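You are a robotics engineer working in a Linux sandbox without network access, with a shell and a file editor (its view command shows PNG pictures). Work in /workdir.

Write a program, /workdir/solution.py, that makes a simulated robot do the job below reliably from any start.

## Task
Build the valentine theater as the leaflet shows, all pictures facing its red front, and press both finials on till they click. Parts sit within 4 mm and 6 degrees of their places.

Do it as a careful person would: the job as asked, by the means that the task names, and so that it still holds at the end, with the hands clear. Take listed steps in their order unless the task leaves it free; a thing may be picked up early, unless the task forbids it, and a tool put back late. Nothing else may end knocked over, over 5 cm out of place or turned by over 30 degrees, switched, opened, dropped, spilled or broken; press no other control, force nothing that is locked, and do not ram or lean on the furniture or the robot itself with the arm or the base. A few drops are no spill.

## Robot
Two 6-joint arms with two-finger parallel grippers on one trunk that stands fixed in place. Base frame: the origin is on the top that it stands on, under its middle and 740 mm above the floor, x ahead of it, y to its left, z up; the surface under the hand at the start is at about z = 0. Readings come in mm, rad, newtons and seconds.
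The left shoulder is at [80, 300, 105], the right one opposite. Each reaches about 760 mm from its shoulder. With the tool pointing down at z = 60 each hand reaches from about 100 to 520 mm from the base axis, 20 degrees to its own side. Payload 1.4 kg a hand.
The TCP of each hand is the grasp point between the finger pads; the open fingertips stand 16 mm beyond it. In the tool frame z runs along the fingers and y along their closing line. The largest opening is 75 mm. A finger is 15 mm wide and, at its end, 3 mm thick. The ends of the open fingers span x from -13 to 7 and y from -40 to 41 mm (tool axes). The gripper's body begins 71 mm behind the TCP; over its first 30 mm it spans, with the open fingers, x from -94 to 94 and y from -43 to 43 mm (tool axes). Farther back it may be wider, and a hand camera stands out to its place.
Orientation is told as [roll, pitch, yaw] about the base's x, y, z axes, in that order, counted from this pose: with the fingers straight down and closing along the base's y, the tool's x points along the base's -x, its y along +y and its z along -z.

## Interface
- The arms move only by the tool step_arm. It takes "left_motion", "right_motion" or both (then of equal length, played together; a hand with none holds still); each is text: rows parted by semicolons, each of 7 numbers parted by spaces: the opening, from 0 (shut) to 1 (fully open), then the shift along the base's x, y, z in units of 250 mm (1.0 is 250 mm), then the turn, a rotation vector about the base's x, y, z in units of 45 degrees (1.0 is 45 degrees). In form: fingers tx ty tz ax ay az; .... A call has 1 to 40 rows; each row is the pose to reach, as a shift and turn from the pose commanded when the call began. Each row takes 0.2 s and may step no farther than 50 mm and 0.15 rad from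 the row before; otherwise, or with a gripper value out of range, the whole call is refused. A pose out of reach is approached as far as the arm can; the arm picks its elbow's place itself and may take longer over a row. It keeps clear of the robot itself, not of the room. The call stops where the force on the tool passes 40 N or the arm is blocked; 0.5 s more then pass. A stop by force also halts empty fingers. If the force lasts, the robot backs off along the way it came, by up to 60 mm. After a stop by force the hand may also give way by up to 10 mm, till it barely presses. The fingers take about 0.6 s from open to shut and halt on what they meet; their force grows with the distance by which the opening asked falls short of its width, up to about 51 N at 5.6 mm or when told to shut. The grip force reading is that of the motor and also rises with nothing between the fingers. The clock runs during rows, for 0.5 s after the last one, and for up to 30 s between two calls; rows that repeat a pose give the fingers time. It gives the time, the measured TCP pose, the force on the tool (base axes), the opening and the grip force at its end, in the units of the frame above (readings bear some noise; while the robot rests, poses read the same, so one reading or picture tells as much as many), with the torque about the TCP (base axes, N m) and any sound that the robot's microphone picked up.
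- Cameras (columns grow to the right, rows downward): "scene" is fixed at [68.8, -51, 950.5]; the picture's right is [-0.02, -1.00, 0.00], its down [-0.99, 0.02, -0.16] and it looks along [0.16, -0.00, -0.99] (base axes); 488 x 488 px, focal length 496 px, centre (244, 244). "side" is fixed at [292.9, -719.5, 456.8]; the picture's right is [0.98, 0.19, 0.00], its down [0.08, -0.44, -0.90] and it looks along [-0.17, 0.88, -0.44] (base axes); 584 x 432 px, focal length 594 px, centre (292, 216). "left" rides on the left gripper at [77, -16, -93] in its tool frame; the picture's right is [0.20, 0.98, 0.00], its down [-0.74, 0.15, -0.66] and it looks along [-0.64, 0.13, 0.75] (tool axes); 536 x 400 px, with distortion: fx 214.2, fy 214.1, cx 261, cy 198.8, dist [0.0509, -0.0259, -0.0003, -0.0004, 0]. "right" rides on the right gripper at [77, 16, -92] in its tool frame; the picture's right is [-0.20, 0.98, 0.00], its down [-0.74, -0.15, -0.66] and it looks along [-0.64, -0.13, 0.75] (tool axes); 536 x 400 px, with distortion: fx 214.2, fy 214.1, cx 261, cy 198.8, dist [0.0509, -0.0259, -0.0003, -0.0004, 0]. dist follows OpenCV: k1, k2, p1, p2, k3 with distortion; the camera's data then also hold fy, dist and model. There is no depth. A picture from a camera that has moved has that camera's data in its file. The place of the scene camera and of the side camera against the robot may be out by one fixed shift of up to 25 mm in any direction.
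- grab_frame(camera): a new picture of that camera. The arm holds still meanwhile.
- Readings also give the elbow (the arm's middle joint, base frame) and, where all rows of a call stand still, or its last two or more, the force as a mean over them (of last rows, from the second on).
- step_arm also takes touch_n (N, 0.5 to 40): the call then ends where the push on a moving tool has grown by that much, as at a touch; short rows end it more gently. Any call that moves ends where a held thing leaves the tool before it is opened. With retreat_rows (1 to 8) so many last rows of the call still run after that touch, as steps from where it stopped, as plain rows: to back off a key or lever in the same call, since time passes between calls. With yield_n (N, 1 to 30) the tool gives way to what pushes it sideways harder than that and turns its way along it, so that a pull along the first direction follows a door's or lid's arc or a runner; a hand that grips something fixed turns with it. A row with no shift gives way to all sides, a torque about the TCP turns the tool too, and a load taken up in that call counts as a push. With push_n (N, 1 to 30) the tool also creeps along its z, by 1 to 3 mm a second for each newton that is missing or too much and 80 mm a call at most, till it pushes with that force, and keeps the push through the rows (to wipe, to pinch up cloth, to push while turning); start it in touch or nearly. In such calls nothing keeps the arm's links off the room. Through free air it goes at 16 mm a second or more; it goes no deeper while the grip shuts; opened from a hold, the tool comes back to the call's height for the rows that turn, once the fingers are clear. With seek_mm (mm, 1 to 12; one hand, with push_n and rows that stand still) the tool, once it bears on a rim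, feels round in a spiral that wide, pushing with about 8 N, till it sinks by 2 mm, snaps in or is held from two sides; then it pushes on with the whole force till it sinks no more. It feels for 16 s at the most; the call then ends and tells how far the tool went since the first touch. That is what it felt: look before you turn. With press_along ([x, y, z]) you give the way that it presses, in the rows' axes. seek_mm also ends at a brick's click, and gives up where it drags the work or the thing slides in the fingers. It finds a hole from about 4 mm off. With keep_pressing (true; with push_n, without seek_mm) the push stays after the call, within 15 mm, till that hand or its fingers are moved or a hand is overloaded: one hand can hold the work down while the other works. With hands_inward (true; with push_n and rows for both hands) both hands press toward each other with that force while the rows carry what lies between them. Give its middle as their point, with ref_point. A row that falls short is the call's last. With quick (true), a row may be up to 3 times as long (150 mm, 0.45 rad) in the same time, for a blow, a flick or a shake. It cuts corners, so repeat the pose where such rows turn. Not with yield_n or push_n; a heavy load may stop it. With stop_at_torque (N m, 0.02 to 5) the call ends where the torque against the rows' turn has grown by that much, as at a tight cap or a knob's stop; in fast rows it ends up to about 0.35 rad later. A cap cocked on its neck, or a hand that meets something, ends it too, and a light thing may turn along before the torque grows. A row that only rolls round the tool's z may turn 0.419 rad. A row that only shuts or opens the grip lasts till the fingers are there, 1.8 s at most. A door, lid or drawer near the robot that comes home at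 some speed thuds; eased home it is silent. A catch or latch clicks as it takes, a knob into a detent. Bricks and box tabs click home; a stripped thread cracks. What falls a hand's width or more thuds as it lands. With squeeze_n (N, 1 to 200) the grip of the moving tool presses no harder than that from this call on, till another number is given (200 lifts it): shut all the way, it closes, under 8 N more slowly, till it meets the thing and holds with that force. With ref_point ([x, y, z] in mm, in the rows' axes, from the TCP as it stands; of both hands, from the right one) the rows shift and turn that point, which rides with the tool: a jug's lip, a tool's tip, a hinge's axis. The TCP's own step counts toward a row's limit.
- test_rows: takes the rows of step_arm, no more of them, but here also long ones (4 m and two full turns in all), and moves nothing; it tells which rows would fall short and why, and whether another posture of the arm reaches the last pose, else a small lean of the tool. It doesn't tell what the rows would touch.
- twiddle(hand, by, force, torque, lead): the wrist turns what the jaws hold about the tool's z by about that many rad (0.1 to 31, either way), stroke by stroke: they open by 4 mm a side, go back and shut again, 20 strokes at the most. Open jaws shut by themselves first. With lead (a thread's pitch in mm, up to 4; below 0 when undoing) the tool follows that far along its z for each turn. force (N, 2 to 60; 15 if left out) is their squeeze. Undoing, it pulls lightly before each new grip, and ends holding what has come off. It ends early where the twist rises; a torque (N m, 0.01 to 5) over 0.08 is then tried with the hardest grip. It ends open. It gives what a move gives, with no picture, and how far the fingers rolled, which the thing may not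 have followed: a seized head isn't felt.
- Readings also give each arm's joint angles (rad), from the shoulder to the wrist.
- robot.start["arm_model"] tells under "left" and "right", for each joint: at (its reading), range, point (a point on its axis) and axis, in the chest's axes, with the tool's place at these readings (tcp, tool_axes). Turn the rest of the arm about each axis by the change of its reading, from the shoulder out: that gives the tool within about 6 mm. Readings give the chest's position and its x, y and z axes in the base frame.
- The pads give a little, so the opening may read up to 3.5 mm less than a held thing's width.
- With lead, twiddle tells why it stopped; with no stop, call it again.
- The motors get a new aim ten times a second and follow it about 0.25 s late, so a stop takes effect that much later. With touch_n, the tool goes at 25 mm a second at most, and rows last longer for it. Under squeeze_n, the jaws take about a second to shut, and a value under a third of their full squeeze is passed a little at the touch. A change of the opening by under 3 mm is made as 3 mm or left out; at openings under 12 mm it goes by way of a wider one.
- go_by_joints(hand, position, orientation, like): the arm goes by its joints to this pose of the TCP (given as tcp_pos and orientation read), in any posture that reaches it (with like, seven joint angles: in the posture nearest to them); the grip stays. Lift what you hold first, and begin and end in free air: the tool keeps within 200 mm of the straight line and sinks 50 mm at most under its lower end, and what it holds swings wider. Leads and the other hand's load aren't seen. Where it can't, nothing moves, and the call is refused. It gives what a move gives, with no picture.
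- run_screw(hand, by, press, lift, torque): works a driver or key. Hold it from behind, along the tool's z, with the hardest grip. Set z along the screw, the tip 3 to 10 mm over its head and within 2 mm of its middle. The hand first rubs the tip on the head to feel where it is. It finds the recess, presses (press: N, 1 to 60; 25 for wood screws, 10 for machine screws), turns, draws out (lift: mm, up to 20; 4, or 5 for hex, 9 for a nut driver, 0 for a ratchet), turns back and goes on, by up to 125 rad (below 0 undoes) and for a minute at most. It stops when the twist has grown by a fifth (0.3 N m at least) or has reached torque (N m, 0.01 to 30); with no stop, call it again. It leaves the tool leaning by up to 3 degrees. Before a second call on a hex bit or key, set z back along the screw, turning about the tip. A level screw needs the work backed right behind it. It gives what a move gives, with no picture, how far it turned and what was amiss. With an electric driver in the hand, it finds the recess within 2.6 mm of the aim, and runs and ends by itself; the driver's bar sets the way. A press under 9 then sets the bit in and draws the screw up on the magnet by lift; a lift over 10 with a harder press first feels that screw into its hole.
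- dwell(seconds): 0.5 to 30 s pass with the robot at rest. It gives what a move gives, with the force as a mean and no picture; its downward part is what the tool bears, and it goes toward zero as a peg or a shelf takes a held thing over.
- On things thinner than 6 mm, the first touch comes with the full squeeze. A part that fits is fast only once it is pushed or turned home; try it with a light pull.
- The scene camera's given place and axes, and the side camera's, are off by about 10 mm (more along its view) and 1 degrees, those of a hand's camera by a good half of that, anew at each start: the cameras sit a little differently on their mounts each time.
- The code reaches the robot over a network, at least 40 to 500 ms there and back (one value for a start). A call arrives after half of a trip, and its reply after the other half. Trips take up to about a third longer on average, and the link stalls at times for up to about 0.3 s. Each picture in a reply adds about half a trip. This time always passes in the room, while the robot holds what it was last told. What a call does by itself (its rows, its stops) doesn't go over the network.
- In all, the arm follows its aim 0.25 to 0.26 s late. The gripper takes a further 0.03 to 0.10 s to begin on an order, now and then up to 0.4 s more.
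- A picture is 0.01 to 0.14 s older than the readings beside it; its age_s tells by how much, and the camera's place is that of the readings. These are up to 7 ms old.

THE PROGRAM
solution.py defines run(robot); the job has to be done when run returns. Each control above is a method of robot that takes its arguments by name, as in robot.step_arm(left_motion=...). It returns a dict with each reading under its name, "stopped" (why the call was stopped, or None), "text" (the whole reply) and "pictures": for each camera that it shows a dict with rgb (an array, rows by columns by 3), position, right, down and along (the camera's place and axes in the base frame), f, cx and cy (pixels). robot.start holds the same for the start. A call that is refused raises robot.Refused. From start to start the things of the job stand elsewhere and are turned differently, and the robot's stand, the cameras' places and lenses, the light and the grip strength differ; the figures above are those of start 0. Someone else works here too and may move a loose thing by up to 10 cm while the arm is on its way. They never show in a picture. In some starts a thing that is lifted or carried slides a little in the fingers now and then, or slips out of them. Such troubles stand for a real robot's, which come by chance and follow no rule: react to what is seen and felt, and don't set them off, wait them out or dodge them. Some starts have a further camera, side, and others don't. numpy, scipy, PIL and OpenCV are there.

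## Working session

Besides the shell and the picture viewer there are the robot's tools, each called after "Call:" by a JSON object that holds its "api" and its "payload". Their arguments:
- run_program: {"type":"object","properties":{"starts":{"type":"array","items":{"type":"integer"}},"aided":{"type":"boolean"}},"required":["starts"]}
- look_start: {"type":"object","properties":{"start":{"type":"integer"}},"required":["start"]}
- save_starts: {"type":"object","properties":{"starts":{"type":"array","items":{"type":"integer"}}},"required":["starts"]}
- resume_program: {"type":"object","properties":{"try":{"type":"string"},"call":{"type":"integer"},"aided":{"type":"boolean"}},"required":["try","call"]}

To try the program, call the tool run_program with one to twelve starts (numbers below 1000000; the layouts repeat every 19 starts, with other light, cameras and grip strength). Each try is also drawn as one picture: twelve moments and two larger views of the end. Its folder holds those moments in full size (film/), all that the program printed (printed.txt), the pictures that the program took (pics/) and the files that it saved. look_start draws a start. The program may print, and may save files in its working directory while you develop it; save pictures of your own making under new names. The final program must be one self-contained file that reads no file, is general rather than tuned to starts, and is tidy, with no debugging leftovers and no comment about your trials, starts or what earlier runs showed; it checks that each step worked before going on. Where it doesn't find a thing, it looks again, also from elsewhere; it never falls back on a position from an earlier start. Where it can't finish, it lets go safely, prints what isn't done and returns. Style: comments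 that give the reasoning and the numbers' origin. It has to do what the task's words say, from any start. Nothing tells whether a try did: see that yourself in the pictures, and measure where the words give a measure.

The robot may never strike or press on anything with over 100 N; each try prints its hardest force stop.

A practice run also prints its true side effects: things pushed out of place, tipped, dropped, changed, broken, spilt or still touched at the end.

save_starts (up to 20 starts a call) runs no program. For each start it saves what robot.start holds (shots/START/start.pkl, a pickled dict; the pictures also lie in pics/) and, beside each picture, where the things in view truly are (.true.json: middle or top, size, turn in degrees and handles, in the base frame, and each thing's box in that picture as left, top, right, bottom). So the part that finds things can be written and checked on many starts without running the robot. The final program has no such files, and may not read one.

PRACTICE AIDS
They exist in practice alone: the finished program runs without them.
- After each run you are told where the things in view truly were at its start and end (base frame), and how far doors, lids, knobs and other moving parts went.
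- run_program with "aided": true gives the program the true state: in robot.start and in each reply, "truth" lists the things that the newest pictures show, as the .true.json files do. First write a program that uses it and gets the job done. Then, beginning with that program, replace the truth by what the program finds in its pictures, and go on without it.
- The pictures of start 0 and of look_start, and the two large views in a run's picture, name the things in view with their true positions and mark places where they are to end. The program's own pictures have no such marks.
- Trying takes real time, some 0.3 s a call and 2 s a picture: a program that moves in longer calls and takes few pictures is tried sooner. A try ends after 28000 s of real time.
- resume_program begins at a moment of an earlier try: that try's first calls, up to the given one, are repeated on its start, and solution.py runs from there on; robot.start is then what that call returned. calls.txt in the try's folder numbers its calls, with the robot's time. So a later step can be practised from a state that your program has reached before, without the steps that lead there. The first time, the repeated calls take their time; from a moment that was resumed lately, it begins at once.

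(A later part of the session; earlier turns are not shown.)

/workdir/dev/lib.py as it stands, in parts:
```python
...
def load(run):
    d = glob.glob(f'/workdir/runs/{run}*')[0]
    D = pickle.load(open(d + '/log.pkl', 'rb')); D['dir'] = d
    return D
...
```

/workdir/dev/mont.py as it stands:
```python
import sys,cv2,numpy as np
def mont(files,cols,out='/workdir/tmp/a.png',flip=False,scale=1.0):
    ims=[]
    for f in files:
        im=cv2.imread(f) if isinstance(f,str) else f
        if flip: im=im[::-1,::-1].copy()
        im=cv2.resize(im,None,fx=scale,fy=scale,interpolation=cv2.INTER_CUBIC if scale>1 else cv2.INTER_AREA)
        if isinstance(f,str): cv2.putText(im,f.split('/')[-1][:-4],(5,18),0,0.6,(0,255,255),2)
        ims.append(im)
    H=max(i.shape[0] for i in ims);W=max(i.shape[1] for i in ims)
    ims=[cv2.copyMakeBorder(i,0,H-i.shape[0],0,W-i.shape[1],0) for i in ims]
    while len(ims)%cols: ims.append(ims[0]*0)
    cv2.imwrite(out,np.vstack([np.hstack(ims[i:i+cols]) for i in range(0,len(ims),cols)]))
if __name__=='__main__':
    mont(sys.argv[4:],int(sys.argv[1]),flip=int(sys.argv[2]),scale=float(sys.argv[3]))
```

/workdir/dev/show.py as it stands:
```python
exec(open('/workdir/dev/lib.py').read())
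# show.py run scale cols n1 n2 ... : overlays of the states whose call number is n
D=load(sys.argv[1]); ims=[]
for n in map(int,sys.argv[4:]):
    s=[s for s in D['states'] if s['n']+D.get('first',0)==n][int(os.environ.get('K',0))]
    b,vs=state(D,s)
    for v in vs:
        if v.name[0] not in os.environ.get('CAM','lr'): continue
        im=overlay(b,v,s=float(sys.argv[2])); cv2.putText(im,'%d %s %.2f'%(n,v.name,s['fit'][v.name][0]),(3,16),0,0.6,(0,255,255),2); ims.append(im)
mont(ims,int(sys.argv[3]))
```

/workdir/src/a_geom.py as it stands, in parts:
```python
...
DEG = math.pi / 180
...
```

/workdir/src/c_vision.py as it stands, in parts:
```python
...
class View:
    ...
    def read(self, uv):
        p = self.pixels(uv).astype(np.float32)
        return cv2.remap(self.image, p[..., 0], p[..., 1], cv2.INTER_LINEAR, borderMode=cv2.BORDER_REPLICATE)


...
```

```bash
cd /workdir && for s in 33 34; do echo == $s; grep -E "PLAN|TROUBLE|WIDE|lifted|width|left " runs/013_start$s/said.txt | cut -c1-150 | head -70; done
```

```text
== 33
[21] PLAN wall_a left hd0 t60 at(0, 0, 106) 0 False (array([118.89, -43.99]), -99)
[30] width 12.5 54.0 [-0.3, 0.3, -0.8] [ 0.18 -0.31 -0.74 -0.26 -0.07 -0.13]
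[32] lifted 22 [  0.67 208.  ] [ 0.23  0.02 -0.95  0.31  0.33  0.03] 12.3
[37] WIDE wall_a 46 [  0.53 454.  ] [  0.68 455.  ] [-1.32  0.02  0.16 -0.09  0.9   0.03]
[131] TROUBLE the wall_a doesn't go into its place
[133] lifted 2 [  0.63 257.  ] [ 0.06  0.36 -0.14 -0.05  0.1   0.18] 12.2
[234] TROUBLE the wall_a doesn't go into its place
[236] lifted 2 [  0.66 259.  ] [-0.06 -0.14  0.12  0.03 -0.05 -0.05] 12.2
[336] TROUBLE the wall_a doesn't go into its place
[338] lifted 2 [  0.67 264.  ] [ 0.03  0.24 -0.04 -0.03  0.05  0.12] 12.2
[344] WIDE wall_a 46 [  0.6 408. ] [  0.77 399.  ] [-0.02 -0.78 -0.91 -0.47  0.01 -0.06]
[370] WIDE wall_a 8 [  0.72 476.  ] [  0.79 464.  ] [-0.15  0.44 -4.69  0.27  0.08 -0.1 ]
[378] WIDE wall_a 81 [  0.31 283.  ] [  0.55 370.  ] [ 0.28 -3.66 -0.05 -9.32 -0.63 -0.38]
[378] left wall_a [  0.55 370.  ] [-0.24 -0.8   0.17 -9.43 -0.78  0.04]
[381] PLAN wall_a left hd0 t40 at(0, 0, 106) 0 False (array([-126.16,   41.68]), -74)
[383] WIDE wall_a 57 [  0.26 213.  ] [  0.5 286. ] [-2.83  1.52  0.26 -0.63  0.1  -1.01]
[391] width 12.5 53.5 [-0.4, -1.2, -0.6] [ 0.88 -0.4  -0.07  0.26  0.15 -0.03]
[393] lifted 26 [  0.61 251.  ] [-0.21 -0.6  -0.73  0.36  0.19 -0.22] 12.5
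[419] left wall_a [  0.63 370.  ] [ 0.07  0.19  0.1  -0.21 -0.    0.1 ]
[422] PLAN wall_a right hd180 t40 at(0, 0, 106) 0 False None
[433] width 12.5 54.2 [0.5, 0.5, -0.1] [ 0.42 -0.59 -0.28  0.14  0.2   0.03]
[435] lifted 10 [  0.43 120.  ] [-0.98 -0.48  0.73  0.33 -0.57  0.17] 12.5
[441] WIDE wall_a 20 [  0.52 385.  ] [  0.6 394. ] [-0.29  0.38 -4.47  0.41  0.19  0.19]
[488] left wall_a [  0.62 376.  ] [-0.15  0.28 -0.03 -0.1   0.07 -0.08]
[491] PLAN wall_b left hd0 t40 at(0, 0, 106) 0 False None
[497] width 12.5 54.0 [0.4, -0.8, -0.2] [-0.67  0.05  0.1   0.07 -0.19 -0.09]
[499] lifted 22 [  0.65 203.  ] [-0.15 -0.43 -0.03  0.32 -0.13 -0.1 ] 12.5
[524] left wall_b [  0.63 352.  ] [-0.04  0.18  0.18 -0.04 -0.13 -0.03]
[527] PLAN blue right hd90 t52 at(0, -26, 86) 28 False None
[535] width 2.1 53.6 [-0.7, 0.0, 1.5] [-0.07 -0.69 -0.18  0.08  0.1  -0.04]
[537] lifted 22 [  0.41 110.  ] [ 0.23 -0.25  0.13 -0.02 -0.1  -0.03] 2.1
[568] left blue [ 0.59 74.  ] [ 0.07 -0.36  0.07  0.01  0.04  0.02]
[571] PLAN yellow right hd90 t52 at(0, 0, 98) 0 False None
[577] WIDE yellow 8 [ 0.17 94.  ] [ 0.29 91.  ] [-0.73  0.67  0.   -0.   -0.01 -0.25]
[580] width 2.0 53.7 [1.0, -0.4, -0.5] [-0.61 -0.13 -0.06  0.18 -0.06  0.07]
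[582] lifted 26 [  0.38 108.  ] [ 0.8  -0.34 -0.84 -0.14  0.47 -0.16] 2.0
[620] WIDE yellow 9 [ 0.23 65.  ] [ 0.44 51.  ] [-0.09 -0.24  1.62  0.44 -0.35  0.07]
[620] left yellow [ 0.44 51.  ] [-0.24 -0.55  1.68  0.3  -0.33  0.06]
[623] PLAN green right hd90 t49 at(0, 0, 98) 14 False None
[632] width 2.2 53.8 [0.7, 0.1, -0.1] [ 0.09 -0.36 -1.    0.05  0.23 -0.11]
[634] lifted 26 [  0.36 102.  ] [ 0.38 -0.28 -0.05  0.13  0.02  0.06] 2.2
[667] WIDE green 18 [ 0.15 66.  ] [ 0.48 60.  ] [-0.12 -0.65  4.38 -0.26 -0.62 -0.3 ]
[667] left green [ 0.48 60.  ] [-0.23 -0.89  4.38 -0.28 -0.58 -0.24]
[667] TROUBLE the green stands 4 mm too high
[670] PLAN green right hd90 t49 at(0, 0, 98) 0 False None
[678] width 2.0 53.8 [0.5, -0.1, 0.7] [ 0.43 -0.6   0.33  0.04 -0.11  0.04]
[680] lifted 26 [ 0.33 17.  ] [-0.58 -0.17  1.76 -0.06 -1.05 -0.11] 2.0
[680] TROUBLE no free way for the right hand
[682] lifted 110 [  0.26 101.  ] [ 0.2   0.09  0.06 -0.04 -0.01  0.07] 2.0
[717] left green [ 0.55 69.  ] [ 0.05 -0.6   0.19  0.03  0.03  0.06]
[720] PLAN pink right hd90 t46 at(0, 0, 98) 0 False None
[725] WIDE pink 7 [ 0.11 57.  ] [ 0.27 56.  ] [ 0.74  3.44  0.   -0.    0.   -0.94]
[729] width 2.2 54.4 [-0.8, 0.5, -0.8] [ 0.2  -0.72 -0.36  0.26 -0.07  0.08]
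[731] lifted 26 [ 0.49 60.  ] [ 0.1  -0.65 -0.33 -0.59 -0.09 -0.85] 2.2
[736] WIDE pink 22 [  0.44 182.  ] [  0.59 190.  ] [-0.55 -5.07  0.09 -0.29  0.04 -0.8 ]
[767] left pink [  0.54 122.  ] [ 0.04 -0.4   0.07  0.02  0.07  0.02]
[770] PLAN curtain right hd90 t43 at(0, 0, 98) 0 False None
[777] width 2.1 54.1 [0.6, -0.4, 0.4] [ 0.06 -0.17 -0.48 -0.15  0.05 -0.07]
[779] lifted 26 [  0.55 100.  ] [ 0.41  0.2  -0.24 -0.19  0.11  0.11] 2.0
[816] WIDE curtain 15 [ 0.25 89.  ] [ 0.45 90.  ] [-0.23 -1.26  4.7   1.3  -0.56  0.18]
[816] left curtain [ 0.45 90.  ] [-0.07 -1.23  4.63  1.11 -0.49  0.35]
[816] TROUBLE the curtain stands 5 mm too high
[819] PLAN curtain right hd90 t43 at(0, 0, 98) 0 False None
[826] width 2.0 54.5 [-0.1, 0.4, 0.4] [-0.6  -0.8   0.66  0.21 -0.36  0.05]
[828] lifted 118 [ 0.45 99.  ] [ 0.29  0.66  0.47 -0.18 -0.14  0.35] 2.0
[865] left curtain [ 0.74 57.  ] [ 0.07 -0.05 -0.13 -0.11  0.14  0.09]
[868] PLAN roof right hd90 t40 at(0, -18, 20) 0 False None
[877] width 17.5 54.1 [-0.6, -1.2, 0.1] [-0.14 -0.48  0.08 -0.01 -0.05  0.13]
[879] WIDE roof 150 [  0.02 244.  ] [  0.66 253.  ] [ 0.01 -0.96 -9.26  0.43  0.43 -0.18]
[879] lifted 14 [  0.66 253.  ] [ 5.87 -0.3   5.9  -0.09 -0.62  0.09] 18.1
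== 34
[21] PLAN wall_a left hd0 t60 at(20, 0, 106) 0 False (array([131.44,  15.58]), -103)
[31] width 12.5 51.1 [-0.2, -0.5, 0.8] [ 0.37  0.06 -0.35  0.06  0.04 -0.08]
[33] lifted 22 [  0.77 288.  ] [-0.02  0.14  0.04  0.22 -0.08  0.06] 12.5
[61] left wall_a [  0.74 518.  ] [ 0.27  0.13  0.13  0.17  0.04 -0.1 ]
[64] PLAN wall_a right hd180 t40 at(0, 0, 106) 0 False None
[73] width 12.5 51.3 [-0.2, 0.5, 1.0] [-0.45 -0.06 -0.51  0.05  0.01  0.21]
[75] lifted 14 [  0.26 109.  ] [-0.35  0.81 -0.87 -0.19  0.16  0.46] 12.5
[221] TROUBLE the wall_a doesn't go into its place
[223] lifted 2 [  0.2 114. ] [ 0.    0.05 -0.03  0.   -0.    0.05] 12.5
[301] left wall_a [  0.63 406.  ] [-0.76  0.18  0.54 -0.06  0.05 -0.03]
[304] PLAN wall_b left hd0 t40 at(0, 0, 106) 0 False None
[315] width 12.5 50.7 [-1.1, 0.9, -0.5] [ 0.49 -0.51 -0.01  0.12  0.01 -0.09]
[317] lifted 22 [  0.63 194.  ] [-0.58 -0.12 -0.33  0.38 -0.26  0.03] 12.5
[349] left wall_b [  0.64 369.  ] [ 0.07 -0.07  0.28  0.08 -0.1  -0.13]
[352] PLAN blue right hd90 t46 at(0, 0, 98) 0 False None
[354] WIDE blue 15 [ 0.13 84.  ] [ 0.35 84.  ] [ 0.67 -3.46 -0.01  0.01  0.04  0.36]
[362] width 2.2 51.3 [-0.6, -0.6, 0.1] [-0.79 -0.39  0.17 -0.07 -0.07 -0.14]
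[364] lifted 22 [ 0.39 98.  ] [ 0.   -0.07  1.62  0.2  -0.55 -0.04] 2.2
[400] left blue [ 0.36 67.  ] [-0.64 -0.49 -0.31 -0.03 -0.05 -0.07]
[403] PLAN yellow right hd90 t46 at(0, 0, 98) 0 False None
[410] width 2.2 50.6 [0.3, -0.5, -0.4] [ 0.49 -0.02 -0.71 -0.05  0.09  0.07]
[412] lifted 26 [  0.36 100.  ] [ 0.51 -0.33 -0.93  0.1   0.52 -0.02] 2.0
[447] left yellow [ 0.64 51.  ] [ 0.06 -0.38 -0.08 -0.    0.11  0.03]
[450] PLAN green right hd90 t43 at(0, 0, 98) 0 False None
[458] width 2.2 51.0 [1.1, 0.2, 0.4] [ 0.54  0.84 -0.36 -0.06  0.12  0.15]
[460] lifted 22 [ 0.41 97.  ] [ 0.19 -0.2   0.47  0.14 -0.14  0.01] 2.2
[497] WIDE green 6 [ 0.21 65.  ] [ 0.36 58.  ] [ 0.24 -0.01  7.19  0.42  1.98  0.1 ]
[497] left green [ 0.36 58.  ] [-0.04 -0.41  7.07  0.42  2.02  0.1 ]
[500] PLAN pink right hd90 t40 at(0, 0, 98) 0 False None
[508] width 2.4 50.9 [0.6, 0.3, -0.2] [ 0.31 -0.25 -0.87  0.2   0.06 -0.  ]
[510] lifted 26 [ 0.4 59. ] [-0.27 -0.09  0.07 -0.24 -0.18 -0.29] 2.4
[547] left pink [ 0.56 66.  ] [-0.06  0.11  0.13 -0.06  0.13 -0.01]
[550] PLAN curtain right hd90 t40 at(0, 0, 98) 0 False None
[558] width 2.2 51.4 [-0.2, -0.3, -0.2] [ 0.45 -0.64  0.33  0.01  0.09  0.13]
[560] lifted 26 [ 0.53 98.  ] [ 0.01  0.1  -0.72 -0.23  0.19 -0.03] 2.0
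[596] left curtain [ 0.59 69.  ] [ 0.05 -0.02  0.05 -0.03  0.04  0.02]
[599] PLAN roof right hd90 t40 at(0, 0, 20) 0 False None
[612] width 17.6 51.0 [0.4, 0.7, -0.4] [-1.67 -0.37 -1.69  0.09 -0.16  0.31]
[614] lifted 10 [  0.52 267.  ] [ 0.03 -0.14  0.22  0.02 -0.03  0.05] 17.6
[640] left roof [  0.65 282.  ] [ 0.35  0.07  0.54 -0.03  0.05  0.23]
[643] PLAN finial_a right hd60 t35 at(0, 0, 24.4) 0 False None
[653] width 19.1 49.5 [0.2, -0.8, 1.9] [ 0.3   0.78  0.36 -0.15 -0.35 -0.07]
[655] lifted 14 [ 0.32 29.  ] [-0.28  0.33  0.1  -0.42 -0.22  0.23] 19.8
[687] left finial_a [ 0.35 76.  ] [-0.17  0.05  0.48 -0.01  0.   -0.01]
[690] PLAN finial_b left hd0 t35 at(0, 0, 24.4) 0 False None
[698] width 19.4 50.1 [0.1, 1.0, 0.6] [-0.59  0.55  0.08 -0.13  0.04  0.23]
[700] lifted 14 [ 0.59 30.  ] [-0.13  0.27 -0.34 -0.19  0.39 -0.17] 19.4
[729] left finial_b [ 0.64 58.  ] [ 0.05 -0.05  0.49  0.07  0.01  0.  ]
[732] PLAN cat left hd0 t45 at(0, 0, 68) 0 False None
[743] width 20.0 25.7 [-0.4, -1.5, 0.1] [ 0.37  0.53 -0.47 -0.04  0.19  0.06]
[745] lifted 22 [  0.49 131.  ] [-0.35 -0.28 -1.12  0.41 -0.41 -0.51] 20.0
[770] left cat [  0.59 203.  ] [-0.02 -0.11 -0.06  0.04 -0.15  0.01]
[773] PLAN heart left hd-90 t45 at(0, 0, 43) 0 False None
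[781] width 2.2 51.1 [-0.1, -0.1, 1.4] [-0.5  -0.84 -0.33  0.09 -0.09 -0.06]
[783] lifted 22 [ 0.54 36.  ] [-0.55  0.39 -0.38  0.32 -0.17  0.49] 2.2
[807] left heart [ 0.44 84.  ] [ 0.31 -0.1   0.32  0.04  0.11  0.02]
```

```bash
cd /workdir && cat > dev/calls.py <<'E'
exec(open('/workdir/dev/lib.py').read())
D=load(sys.argv[1]); f=D.get('first',0)
ns=[]
for a in sys.argv[2:]: ns+=range(int(a.split('-')[0]),int(a.split('-')[-1])+1)
for n in ns:
    name,kw,r=D['log'][n-f-1]
    if name=='grab_frame': print(n,'look',kw['camera']); continue
    h='left' if 'left_motion' in kw else 'right'
    print(n,h,kw[h+'_motion'].count(';')+1,'t',round(r['time'],1),np.array(r[h+'_tcp_pos']),np.round(np.array(r[h+'_orientation'])/DEG),'w',r[h+'_gripper_width'],r[h+'_grasp_force'],'F',r[h+'_ft_force'],r[h+'_torque'],[(k,r[k]) for k in r if k not in D['start'] and k!='text' and 'mean' not in k and 'allow' not in k], r['stopped'] or '')
E
python3 dev/calls.py 013_start36 31-36 75-92; grep -n "spot\|END\|STOP" runs/013_start36/said.txt | tail; python3 dev/calls.py 013_start36 2066-2075
```

```text
31 right 3 t 72.1 [405.9 194.4 122.9] [ 23. -67. -22.] w 12.6 55.0 F [-1.3, -1.1, 0.8] [-0.01, 0.0, -0.03] [] 
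32 right 4 t 73.5 [406.  194.2 143.8] [ 22. -67. -21.] w 12.6 55.2 F [-0.8, -2.7, -2.1] [0.01, 0.01, -0.03] [] 
33 look right
34 right 30 t 80.9 [463.3  84.6 148.4] [ 17. -71.  76.] w 12.2 54.9 F [-0.7, -0.5, -0.4] [-0.01, 0.03, -0.04] [] 
35 left 22 t 86.8 [412.1 166.4  81.4] [ 23. -40. -56.] w 75.1 0.1 F [-0.2, -0.6, 0.4] [0.03, 0.03, -0.01] [] 
36 right 1 t 87.6 [463.7  83.9 144.6] [ 17. -71.  76.] w 12.2 55.1 F [-1.1, 0.1, -0.7] [0.0, 0.02, -0.02] [] 
75 left 3 t 138.4 [477.2  99.8 109.6] [ -4. -69. -85.] w 34.0 0.2 F [2.1, 0.0, 0.0] [0.01, 0.0, 0.0] [] 
76 left 3 t 139.8 [477.2  99.  109.9] [ -4. -69. -85.] w 12.6 54.5 F [1.1, 0.1, 1.2] [0.09, 0.02, -0.03] [] 
77 left 2 t 140.8 [477.2  99.6 117.5] [ -5. -69. -84.] w 12.6 54.7 F [-0.7, -0.8, -0.7] [0.04, 0.01, -0.01] [] 
78 look left
79 left 35 t 149.4 [362.8 -15.1 158. ] [  5. -71.  -3.] w 12.2 54.8 F [1.7, -0.7, 5.6] [0.15, 0.24, -0.09] [] 
80 right 19 t 154.8 [ 361.2 -101.7  205.1] [ 19. -30.  41.] w 34.3 0.1 F [-0.1, -0.2, -0.6] [-0.04, -0.02, 0.0] [] 
81 left 3 t 156.1 [364.2 -15.2 155. ] [  2. -72.   0.] w 12.2 55.1 F [4.2, 1.8, 8.9] [0.24, 0.17, -0.11] [] 
82 look left
83 look right
84 left 4 t 159.5 [366.  -18.5 151.8] [ -3. -72.   4.] w 12.6 54.7 F [7.1, 2.3, 14.2] [0.35, 0.16, -0.16] [] 
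85 left 3 t 160.8 [366.7 -20.  148.8] [ -4. -72.   4.] w 12.6 55.7 F [9.4, 3.6, 15.4] [0.42, 0.09, -0.18] [] 
86 left 3 t 162.0 [367.4 -22.8 146.4] [ -5. -72.   4.] w 12.9 55.0 F [11.3, 3.1, 17.3] [0.4, -0.12, -0.23] [] 
87 left 4 t 163.4 [366.7 -23.4 143.6] [ -6. -72.   5.] w 12.9 55.1 F [12.0, 1.5, 20.3] [0.47, 0.03, -0.14] [] 
88 left 2 t 164.4 [366.6 -23.7 146.7] [ -8. -71.   7.] w 12.9 54.6 F [14.2, 1.7, 15.2] [0.31, -0.66, -0.12] [] 
89 left 1 t 165.3 [366.1 -23.5 145.6] [ -7. -71.   6.] w 12.9 55.3 F [12.2, 3.6, 17.3] [0.34, -0.25, -0.21] [] 
90 left 3 t 166.5 [365.8 -24.2 143.1] [ -6. -71.   4.] w 12.9 55.5 F [12.3, 1.5, 19.6] [0.38, -0.09, -0.15] [] 
91 left 2 t 167.6 [364.9 -24.6 140.8] [ -5. -70.   3.] w 12.9 54.4 F [14.4, 1.1, 22.3] [0.35, -0.16, -0.15] [] 
92 left 3 t 168.8 [363.8 -24.9 138.8] [ -4. -70.   3.] w 12.9 55.0 F [14.7, 2.8, 22.8] [0.41, -0.14, -0.23] [] 
1:[21] spot roof scene camera 0.9 [-86.79 200.     6.  ] 0 
2:[21] spot finial_a scene camera 0.57 [ -75. -125.    6.] 0 
3:[21] spot finial_b scene camera 0.46 [-126.43 -125.      6.  ] 0 
344:[831] STOP stopped stopped in row 6 (left hand): the force on the tool changed by as much as was asked; the commanded pose now lies on the row's line, as far along as the tool got
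814:[2073] STOP stopped stopped in row 6 (right hand): the held thing left the tool; the commanded pose is now the measured one
815:[2073] END the roof slipped out of the fingers
2066 right 1 t 2314.8 [242.6 237.9  55.5] [  6. -37.  83.] w 42.2 0.1 F [-0.2, -0.3, -0.2] [0.0, 0.0, 0.0] [] 
2067 look right
2068 right 1 t 2316.8 [244.6 238.5  58.7] [  6. -37.  83.] w 42.2 0.1 F [-0.2, -1.6, 0.1] [-0.03, 0.02, -0.01] [] 
2069 right 3 t 2318.0 [244.3 239.1  45.1] [  6. -37.  83.] w 42.2 0.1 F [0.4, 0.8, -0.3] [0.01, -0.01, 0.0] [] 
2070 right 3 t 2319.6 [245.5 239.7  45.5] [  6. -37.  83.] w 17.3 54.5 F [-1.0, -1.2, 1.0] [0.05, -0.02, -0.02] [] 
2071 right 2 t 2320.7 [246.2 239.   53.6] [  6. -37.  83.] w 17.3 55.1 F [0.2, -2.0, -1.4] [0.06, 0.01, -0.01] [] 
2072 look right
2073 right 25 t 2323.3 [257.4 228.3 136.4] [  1. -41.  86.] w 0.0 37.2 F [-1.9, -2.1, -1.5] [0.05, 0.03, -0.04] [('stopped in row 6 (right hand)', 'the held thing left the tool; the commanded pose is now the measured one')] stopped in row 6 (right hand): the held thing left the tool; the commanded pose is now the measured one
2074 look left
2075 look right
```

```bash
cd /workdir && sed -n 5,40p runs/013_start33/said.txt | cut -c1-200; echo; grep -A32 "^\[75\]" runs/013_start34/said.txt | cut -c1-200
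```

```text
[21] PLAN wall_a left hd0 t60 at(0, 0, 106) 0 False (array([118.89, -43.99]), -99)
[23] approach wall_a [  0.65 163.  ] [-0.06 -0.02  0.04  0.01  0.01  0.02]
[28] approach wall_a [  0.66 196.  ] [-0.09  0.02  0.01 -0.01  0.04  0.12]
[30] width 12.5 54.0 [-0.3, 0.3, -0.8] [ 0.18 -0.31 -0.74 -0.26 -0.07 -0.13]
[32] lifted 22 [  0.67 208.  ] [ 0.23  0.02 -0.95  0.31  0.33  0.03] 12.3
[32] bring 2 0
[34] mark wall_a over
[37] WIDE wall_a 46 [  0.53 454.  ] [  0.68 455.  ] [-1.32  0.02  0.16 -0.09  0.9   0.03]
[37] hover [-0. -0.  0.] [  0.68 455.  ] moved [-0.24 -1.89 -0.47  0.36 -0.97 -0.93] off [-1.96  1.05 18.59 -0.75  1.25  0.23]
[40]    at [-0.92 -1.25 16.05 -0.41  0.14 -0.01]
[41] feel [(15.7, 3.5)] max 3.5 [-1.98 -3.89 15.67 -1.12  0.38 -0.19]
[42] hover [-0. -0.  0.] 0 moved [0. 0. 0. 0. 0. 0.] off [-1.24 -1.91 18.47 -0.61  0.28 -0.15]
[45]    at [-0.91 -1.24 16.57 -0.41  0.13 -0.15]
[46] feel [(15.6, 2.6)] max 2.6 [-1.52 -1.99 15.6  -0.83  0.06 -0.15]
[49] hover [-0.8 -0.6  0. ] [  0.65 450.  ] moved [ 0.86  0.37 -1.49 -0.04  0.91  0.19] off [ 0.76  1.68 18.07  0.68 -0.27 -0.02]
[52]    at [-0.03  0.49 15.52 -0.05  0.16  0.34]
[53] feel [(15.1, 5.9)] max 5.9 [-0.4   0.09 15.12 -0.21  0.25  0.32]
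[54] hover [0.8 0.6 0. ] 0 moved [0. 0. 0. 0. 0. 0.] off [-0.04  0.03 16.7   0.18 -0.22  0.05]
[57]    at [-1.08 -1.62 15.28 -0.23  0.11 -0.24]
[58] feel [(14.9, 2.2)] max 2.2 [-1.23 -2.74 14.88 -0.73  0.2  -0.27]
[61] hover [-0.8  0.6  0. ] [  0.66 448.  ] moved [ 0.58  0.15 -0.93 -0.03  0.62  0.07] off [ 1.12 -0.14 17.03  0.05 -0.24 -0.36]
[64]    at [ 1.   -1.82 16.02 -0.54 -0.34 -0.04]
[65] feel [(15.4, 0.2)] max 0.2 [ 1.11 -2.67 15.38 -0.77 -0.02 -0.14]
[66] hover [ 0.8 -0.6  0. ] 0 moved [0. 0. 0. 0. 0. 0.] off [ 1.09 -1.37 16.62 -0.36 -0.05 -0.17]
[69]    at [ 0.22 -0.81 16.25 -0.15  0.16 -0.16]
[70] feel [(15.1, 3.0)] max 3.0 [-0.81 -1.42 15.1  -0.54  0.22  0.22]
[73] hover [-0.  -0.   0.7] [  0.67 469.  ] moved [ 0.62  0.09 -1.07  0.04  0.63  0.06] off [ 1.13 -0.74 17.2   0.32 -0.04  0.15]
[76]    at [-0.21 -1.85 15.62 -0.38 -0.15 -0.1 ]
[77] feel [(15.0, 2.0)] max 2.0 [ 0.36 -2.84 15.   -0.97 -0.15 -0.08]
[78] hover [-0.  -0.  -0.7] 0 moved [0. 0. 0. 0. 0. 0.] off [ 1.52 -2.12 16.81 -0.51 -0.23  0.6 ]
[81]    at [ 1.06 -2.42 15.08 -0.72 -0.45 -0.08]
[82] feel [(14.5, 1.6)] max 1.6 [ 0.88 -2.11 14.55 -0.56 -0.21 -0.12]
[85] hover [-1.8 -0.   0. ] [  0.65 460.  ] moved [ 0.18  0.43 -0.47 -0.09  0.29  0.19] off [ 1.45 -0.1  17.65  0.5  -0.43 -0.67]
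[88]    at [ 0.63 -0.85 15.61 -0.26 -0.34 -0.09]
[89] feel [(15.1, 2.2)] max 2.2 [ 0.51 -1.13 15.1  -0.36 -0.27 -0.08]
[90] hover [ 1.8 -0.   0. ] 0 moved [0. 0. 0. 0. 0. 0.] off [-0.94 -0.34 16.32 -0.02 -0.06 -0.04]

[75] lifted 14 [  0.26 109.  ] [-0.35  0.81 -0.87 -0.19  0.16  0.46] 12.5
[75] bring 2 0
[77] mark wall_a over
[80] hover [ 0. -0. -0.] [  0.63 442.  ] moved [ 0.1  -0.66  0.01  0.28  0.15 -0.04] off [-1.03  0.53 21.39 -0.23  0.16 -0.11]
[83]    at [ 0.83  0.   15.34  0.04 -0.17  0.3 ]
[88] feel [(13.7, 0.3), (13.3, 0.1), (12.5, 3.1), (12.6, 3.2), (12.4, 3.5)] max 3.5 [ 0.79  1.13 12.41  0.34 -0.37  0.25]
[89] hover [ 0. -0. -0.] 0 moved [0. 0. 0. 0. 0. 0.] off [ 0.27  0.55 21.18  0.09 -0.15  0.16]
[92]    at [ 0.72  0.26 16.78  0.1  -0.15  0.17]
[97] feel [(14.7, -0.2), (12.7, -0.7), (12.2, 2.2), (12.1, 1.4), (11.6, 1.7)] max 2.2 [ 0.53  0.25 11.61  0.26 -0.3  -0.2 ]
[100] hover [ 0.8 -0.6 -0. ] [  0.67 449.  ] moved [ 0.09 -0.2  -0.04  0.08  0.03 -0.02] off [-0.41 -0.01 21.34 -0.04 -0.04 -0.47]
[103]    at [ 0.1  -0.04 15.29  0.03 -0.02 -0.02]
[107] feel [(14.3, 1.3), (13.9, 0.5), (13.6, 3.3), (13.5, 3.9)] max 3.9 [ 0.39  0.07 13.47  0.2  -0.09 -0.04]
[108] hover [-0.8  0.6 -0. ] 0 moved [0. 0. 0. 0. 0. 0.] off [ 1.43  0.5  20.96  0.16 -0.1  -0.06]
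[111]    at [-0.4  -1.4  15.97 -0.36 -0.13 -0.23]
[116] feel [(14.0, 0.5), (12.8, 0.8), (12.6, 4.3), (12.6, 3.4), (11.5, 6.2)] max 6.2 [ 0.74 -0.9  11.52  0.03 -0.02 -0.38]
[119] hover [ 0.8  0.6 -0. ] [  0.69 445.  ] moved [ 0.03 -0.04 -0.05  0.    0.01 -0.01] off [-0.61 -0.53 19.76 -0.2   0.11 -0.19]
[122]    at [-0.3  -0.34 13.78  0.02 -0.02 -0.12]
[126] feel [(13.7, 2.2), (13.7, 1.6), (13.4, 3.8), (13.0, 7.0)] max 7.0 [ 0.64 -0.75 12.97 -0.02 -0.19 -0.11]
[127] hover [-0.8 -0.6 -0. ] 0 moved [0. 0. 0. 0. 0. 0.] off [ 3.82  1.35 21.77  0.28 -0.42 -0.05]
[130]    at [ 0.01  0.63 16.32  0.13  0.2   0.05]
[133] feel [(14.1, -0.5), (12.8, 2.6), (12.4, 4.6)] max 4.6 [-0.02  1.34 12.38  0.33  0.06 -0.09]
[136] hover [ 0.  -0.  -0.7] [  0.69 460.  ] moved [ 0.04 -0.05  0.05  0.    0.03 -0.02] off [-1.83 -1.22 19.61  0.06  0.26 -0.11]
[139]    at [-0.84  0.15 15.18 -0.04  0.22 -0.06]
[143] feel [(13.0, -0.2), (12.0, 1.4), (11.8, 2.1), (11.2, 4.8)] max 4.8 [ 0.85 -1.22 11.2  -0.09 -0.31 -0.05]
[144] hover [ 0.  -0.   0.7] 0 moved [0. 0. 0. 0. 0. 0.] off [ 1.7  -0.43 19.99  0.04 -0.5  -0.74]
[147]    at [ 0.25 -1.03 16.32 -0.02 -0.08  0.15]
[152] feel [(15.4, -0.4), (13.4, 1.5), (12.6, 3.4), (12.6, 3.8), (12.3, 6.5)] max 6.5 [ 1.12  0.44 12.3   0.27 -0.34 -0.2 ]
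[155] hover [ 1.8 -0.  -0. ] [  0.68 414.  ] moved [-0.13 -0.16  0.06  0.05 -0.03 -0.06] off [ 1.15  1.14 22.37  0.07 -0.33  0.54]
[158]    at [-0.05 -0.53 15.31  0.    0.05 -0.19]
[162] feel [(14.2, 1.3), (14.2, 3.2), (13.7, 3.0), (12.9, 6.4)] max 6.4 [ 0.8  -1.43 12.89 -0.1  -0.49 -0.27]
[163] hover [-1.8 -0.  -0. ] 0 moved [0. 0. 0. 0. 0. 0.] off [ 2.72 -0.49 19.55 -0.21 -0.32 -0.16]
[166]    at [-0.04 -1.15 15.57 -0.2   0.06 -0.11]
[171] feel [(14.1, 0.7), (12.7, 1.9), (12.5, 2.1), (12.2, 4.5), (12.1, 5.2)] max 5.2 [ 1.37  0.41 12.13 -0.09 -0.36 -0.28]
[174] hover [ 0.  -1.6 -0. ] [  0.65 468.  ] moved [ 0.13 -0.25 -0.01  0.08  0.11 -0.1 ] off [-2.07  1.51 20.32 -0.11  0.06 -0.15]
```

```bash
cd /workdir && K=0 python3 dev/show.py 013_start33 1.3 2 49 && cp tmp/a.png tmp/b.png; python3 dev/calls.py 013_start33 33-46; grep -E "PLAN|TROUBLE|WIDE|lifted|left " runs/013_start36/said.txt | cut -c1-130 | tail -48
```

```text
33 left 29 t 91.5 [464.3  50.3 142.6] [ -1. -61. -98.] w 12.3 53.5 F [-1.8, 0.7, -1.5] [-0.02, 0.0, 0.0] [] 
34 right 31 t 99.4 [374.1  55.1 125.6] [  4. -43.  12.] w 75.0 0.1 F [-0.4, -0.1, 0.3] [-0.03, 0.0, 0.0] [] 
35 left 1 t 100.3 [463.7  48.5 135.1] [  0. -61. -99.] w 12.3 54.1 F [1.6, -0.4, -0.6] [0.02, 0.0, -0.03] [] 
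36 look left
37 look right
38 left 2 t 103.1 [462.9  45.2 134.2] [   2.  -60. -101.] w 12.3 54.2 F [0.2, -0.5, -0.5] [-0.02, 0.02, -0.02] [] 
39 left 1 t 104.0 [463.2  46.2 133.3] [   2.  -60. -101.] w 12.3 54.1 F [1.1, -0.2, 2.9] [0.19, 0.03, 0.0] [] 
40 left 1 t 104.8 [463.1  46.3 132.6] [   2.  -60. -101.] w 12.3 53.7 F [-0.8, 0.0, 2.3] [0.3, 0.04, 0.02] [] 
41 left 1 t 105.6 [462.6  45.2 132.2] [   2.  -61. -101.] w 12.3 54.0 F [1.6, 0.1, 5.8] [0.32, 0.01, 0.04] [] 
42 left 2 t 106.7 [463.2  46.3 135. ] [   2.  -61. -101.] w 12.3 53.7 F [-0.6, -0.4, -1.3] [0.02, -0.01, 0.0] [] 
43 left 1 t 107.5 [463.5  46.8 133.7] [   2.  -61. -101.] w 12.3 54.2 F [-0.4, 0.3, -0.2] [-0.01, 0.05, 0.01] [] 
44 left 1 t 108.4 [463.1  46.2 133.6] [   2.  -60. -101.] w 12.3 53.5 F [2.0, 1.1, 2.8] [0.0, 0.06, 0.0] [] 
45 left 1 t 109.2 [462.8  45.9 133.1] [   2.  -60. -101.] w 12.3 54.2 F [0.2, 2.6, 4.6] [-0.02, 0.11, -0.03] [] 
46 left 1 t 110.1 [462.4  46.5 132.1] [   2.  -61. -101.] w 12.3 53.8 F [2.1, 2.6, 7.2] [0.05, 0.1, -0.07] [] 
[1066] WIDE wall_a 12 [  0.08 209.  ] [  0.16 180.  ] [-0.67 -0.62 -3.85 -1.67 -4.48  0.07]
[1080] WIDE wall_a 9 [  0.07 215.  ] [  0.12 164.  ] [-3.37 -0.57 -1.81 -0.52  2.3   0.75]
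[1095] TROUBLE the wall_a doesn't go into its place
[1097] lifted 6 [  0.2 124. ] [-0.04  1.07 -0.31 -0.19  0.12  0.53] 12.6
[1122] WIDE wall_a 29 [  0.19 238.  ] [  0.34 262.  ] [-8.06  1.66  1.17  0.51 -1.34 -0.4 ]
[1230] TROUBLE the wall_a doesn't go into its place
[1232] lifted 6 [  0.33 137.  ] [ 0.07 -0.03 -0.13  0.01  0.09 -0.  ] 12.6
[1256] WIDE wall_a 50 [  0.14 255.  ] [  0.38 268.  ] [ 1.58 -0.12 -0.63 -1.6  -1.41 -0.82]
[1256] left wall_a [  0.38 268.  ] [ 0.13  0.27 -1.03 -1.8  -1.9  -0.39]
[1259] PLAN wall_a left hd180 t40 at(0, 0, 106) 0 False None
[1273] lifted 10 [  0.28 131.  ] [-0.83 -0.14  1.43  0.15 -0.78  0.04] 12.2
[1404] TROUBLE the wall_a doesn't go into its place
[1406] lifted 6 [  0.4 129. ] [-0.02  0.02  0.01  0.01 -0.03  0.03] 12.2
[1538] TROUBLE the wall_a doesn't go into its place
[1540] lifted 6 [  0.4 129. ] [-0.15 -0.07  0.09  0.03 -0.11 -0.01] 12.2
[1670] TROUBLE the wall_a doesn't go into its place
[1672] lifted 6 [  0.41 136.  ] [-0.02 -0.06  0.02  0.02 -0.01 -0.02] 12.2
[1677] WIDE stage 8 [  0.6 260. ] [  0.65 276.  ] [-6.4   1.34 -0.    0.    0.    0.18]
[1698] left wall_a [  0.39 246.  ] [ 0.89 -0.18 -0.04  0.05 -0.18  0.12]
[1701] WIDE stage 55 [  0.26 160.  ] [  0.63 163.  ] [-10.28   1.43  -0.    -0.    -0.    -0.21]
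[1701] PLAN wall_a left hd180 t40 at(0, 0, 106) 0 False None
[1712] lifted 10 [  0.26 134.  ] [-1.37  1.18  0.33 -0.45 -0.56  0.43] 12.6
[1737] left wall_a [  0.42 196.  ] [ 0.31  0.18  0.36 -0.02  0.02  0.02]
[1740] PLAN wall_b left hd0 t40 at(0, 0, 106) 0 False None
[1752] lifted 22 [  0.43 230.  ] [ 1.62  0.37 -0.38  0.34  0.76  0.71] 12.2
[1757] WIDE wall_b 73 [  0.39 505.  ] [  0.58 500.  ] [-0.2   1.13 -6.07  0.57  0.09 -0.56]
[1769] WIDE wall_b 31 [  0.54 502.  ] [  0.63 521.  ] [-0.45  1.01 -3.56  0.52  0.33  0.24]
[1787] WIDE wall_b 41 [  0.48 466.  ] [  0.63 442.  ] [-0.01 -1.05 -1.04 -0.64  0.    0.2 ]
[1807] left wall_b [  0.65 426.  ] [ 0.03 -0.11  0.14  0.04  0.09 -0.08]
[1810] PLAN blue right hd90 t40 at(0, 0, 98) 0 False None
[1820] lifted 26 [ 0.43 96.  ] [-0.04 -0.3   0.04 -0.02 -0.16 -0.15] 2.0
[1857] left blue [ 0.25 71.  ] [ 0.05 -0.06 -0.   -0.02  0.04  0.03]
[1860] PLAN yellow right hd90 t40 at(0, 0, 98) 0 False None
[1872] lifted 26 [ 0.32 99.  ] [ 0.02  0.03 -0.61 -0.15  0.13  0.02] 2.0
[1908] left yellow [ 0.44 73.  ] [ 0.16  0.2   0.09 -0.11  0.1  -0.01]
[1911] PLAN green right hd90 t37 at(0, 0, 98) 0 False None
[1921] lifted 26 [ 0.39 95.  ] [ 0.13 -0.41 -0.73  0.13  0.25  0.02] 2.0
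[1958] WIDE green 11 [ 0.48 56.  ] [ 0.64 67.  ] [-0.14 -0.33  0.89  0.13 -0.11 -0.03]
[1958] left green [ 0.64 67.  ] [ 0.19 -0.14  1.37  0.12 -0.09  0.04]
[1961] PLAN pink right hd90 t37 at(0, 0, 98) 0 False None
[1969] lifted 22 [ 0.36 63.  ] [-0.23 -0.46  0.1   0.09 -0.19 -0.23] 2.4
[2005] left pink [ 0.38 55.  ] [ 0.14  0.06  0.08 -0.13  0.14 -0.08]
[2008] PLAN curtain right hd90 t37 at(0, 0, 98) 0 False None
[2020] lifted 26 [ 0.6 99. ] [ 0.29 -0.04 -0.44 -0.05  0.19 -0.03] 2.0
[2056] left curtain [ 0.63 74.  ] [ 0.24 -0.07 -0.02 -0.09  0.08  0.2 ]
[2059] PLAN roof right hd90 t34 at(0, 0, 20) 0 False None
[2072] lifted 10 [  0.56 214.  ] [ 1.08  0.04 -0.17  0.07 -0.16  0.34] 17.3
[2073] STOP stopped stopped in row 6 (right hand): the held thing left the tool; the commanded pose is now the measured one
```

View /workdir/tmp/b.png

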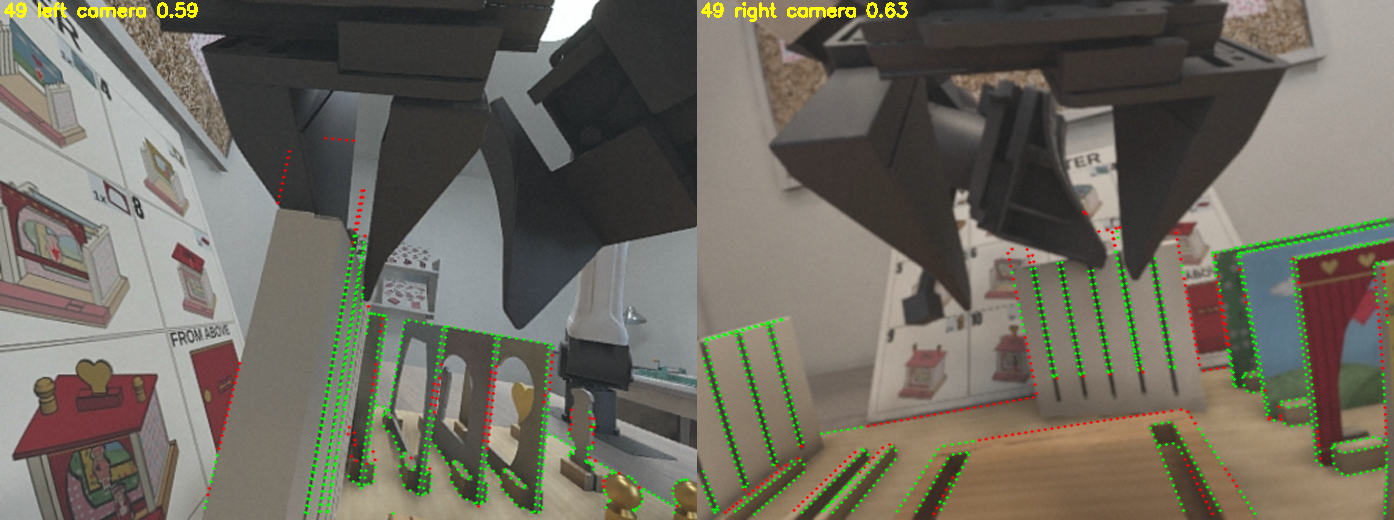

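```bash
cd /workdir && cat runs/013_start23/printed.txt | tail -8; python3 - <<'E'
exec(open('/workdir/dev/lib.py').read())
D=load('013_start23')
for s in D['states']: print(s['n'],s['cams'],s['names'] and s['names'][0],np.round(s['fit'][s['cams'][0]],2))
for r in (20,24,25,26,27,29,30,31,33,34,36):
    D=load('013_start%d'%r); print(r,[ (s['cams'][0][0],round(s['fit'][s['cams'][0]][0],2)) for s in D['states'] if s['names'] and 'finger' in s['names'][0]])
    S=D['states']; print('   ',[round(S[i+1]['fit'][s['cams'][0]][0],2) for i,s in enumerate(S) if s['names'] and 'finger' in s['names'][0]])
E
K=1 python3 dev/show.py 013_start23 1.0 3 19 22 24 27 29 32
```

```text
                          ~~~~~~~~~^^
  File "solution.py", line 1453, in prepare
    self.eyes.calibrate(hand)
    ~~~~~~~~~~~~~~~~~~~^^^^^^
  File "solution.py", line 1193, in calibrate
    raise Trouble(f"the {hand} hand's camera doesn't make out the kit")
<run_path>.Trouble: the right hand's camera doesn't make out the kit

4 ['left camera'] left finger -1 [ 0.62 78.  ]
4 ['left camera'] None [  0.74 943.  ]
6 ['left camera'] left finger -1 [ 0.59 81.  ]
6 ['left camera'] None [  0.6 581. ]
8 ['left camera'] left finger -1 [ 0.77 75.  ]
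8 ['left camera'] None [  0.65 478.  ]
10 ['left camera'] left finger -1 [ 0.72 91.  ]
10 ['left camera'] None [  0.63 507.  ]
13 ['right camera'] right finger -1 [ 0.62 90.  ]
13 ['right camera'] None [  0.1 969. ]
15 ['right camera'] right finger -1 [  0.55 105.  ]
15 ['right camera'] None [  0.14 735.  ]
17 ['right camera'] right finger -1 [  0.54 102.  ]
17 ['right camera'] None [  0.11 850.  ]
19 ['right camera'] right finger -1 [ 0.51 88.  ]
19 ['right camera'] None [  0.21 836.  ]
21 ['right camera'] right finger -1 [ 0.51 91.  ]
21 ['right camera'] None [  0.24 787.  ]
23 ['right camera'] right finger -1 [  0.51 103.  ]
23 ['right camera'] None [  0.15 732.  ]
25 ['right camera'] right finger -1 [  0.52 104.  ]
25 ['right camera'] None [  0.16 620.  ]
27 ['right camera'] right finger -1 [ 0.4 90. ]
27 ['right camera'] None [  0.11 748.  ]
29 ['right camera'] right finger -1 [  0.59 107.  ]
29 ['right camera'] None [  0.14 718.  ]
20 [('l', 0.7), ('l', 0.71), ('l', 0.7), ('l', 0.7), ('r', 0.76), ('r', 0.73), ('r', 0.73), ('r', 0.75)]
    [0.75, 0.62, 0.72, 0.59, 0.72, 0.62, 0.62, 0.66]
24 [('l', 0.64), ('l', 0.67), ('l', 0.73), ('l', 0.68), ('r', 0.71), ('r', 0.76), ('r', 0.74), ('r', 0.7)]
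    [0.59, 0.69, 0.61, 0.71, 0.7, 0.69, 0.69, 0.65]
25 [('l', 0.68), ('l', 0.74), ('l', 0.76), ('l', 0.71), ('r', 0.66), ('r', 0.82), ('r', 0.77), ('r', 0.67)]
    [0.71, 0.61, 0.59, 0.64, 0.71, 0.68, 0.66, 0.64]
26 [('l', 0.69), ('l', 0.67), ('l', 0.81), ('l', 0.73), ('r', 0.73), ('r', 0.66), ('r', 0.84), ('r', 0.76)]
    [0.66, 0.66, 0.61, 0.64, 0.71, 0.65, 0.66, 0.69]
27 [('l', 0.69), ('l', 0.72), ('l', 0.77), ('l', 0.76), ('r', 0.61), ('r', 0.6), ('r', 0.71), ('r', 0.66)]
    [0.6, 0.65, 0.6, 0.62, 0.67, 0.61, 0.63, 0.72]
29 [('l', 0.68), ('l', 0.64), ('l', 0.68), ('l', 0.68), ('r', 0.76), ('r', 0.67), ('r', 0.81), ('r', 0.86)]
    [0.62, 0.69, 0.61, 0.63, 0.7, 0.73, 0.63, 0.71]
30 [('l', 0.7), ('l', 0.85), ('l', 0.73), ('l', 0.75), ('r', 0.81), ('r', 0.67), ('r', 0.79), ('r', 0.71)]
    [0.68, 0.73, 0.6, 0.68, 0.69, 0.67, 0.64, 0.67]
31 [('l', 0.65), ('l', 0.8), ('l', 0.76), ('l', 0.72), ('r', 0.59), ('r', 0.58), ('r', 0.72), ('r', 0.62)]
    [0.71, 0.59, 0.59, 0.55, 0.63, 0.69, 0.57, 0.63]
33 [('l', 0.64), ('l', 0.66), ('l', 0.77), ('l', 0.72), ('r', 0.71), ('r', 0.58), ('r', 0.73), ('r', 0.7)]
    [0.67, 0.57, 0.65, 0.57, 0.67, 0.65, 0.54, 0.65]
34 [('l', 0.69), ('l', 0.72), ('l', 0.72), ('l', 0.69), ('r', 0.77), ('r', 0.76), ('r', 0.75), ('r', 0.75)]
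    [0.67, 0.59, 0.61, 0.73, 0.69, 0.67, 0.63, 0.69]
36 [('l', 0.67), ('l', 0.68), ('l', 0.76), ('l', 0.73), ('r', 0.73), ('r', 0.72), ('r', 0.73), ('r', 0.83)]
    [0.69, 0.64, 0.56, 0.69, 0.72, 0.71, 0.69, 0.64]Traceback (most recent call last):
  File "/workdir/dev/show.py", line 5, in <module>
    s=[s for s in D['states'] if s['n']+D.get('first',0)==n][int(os.environ.get('K',0))]
      ~~~~~~~~~~~~~~~~~~~~~~~~~~~~~~~~~~~~~~~~~~~~~~~~~~~~~~^^^^^^^^^^^^^^^^^^^^^^^^^^^^
IndexError: list index out of range
```

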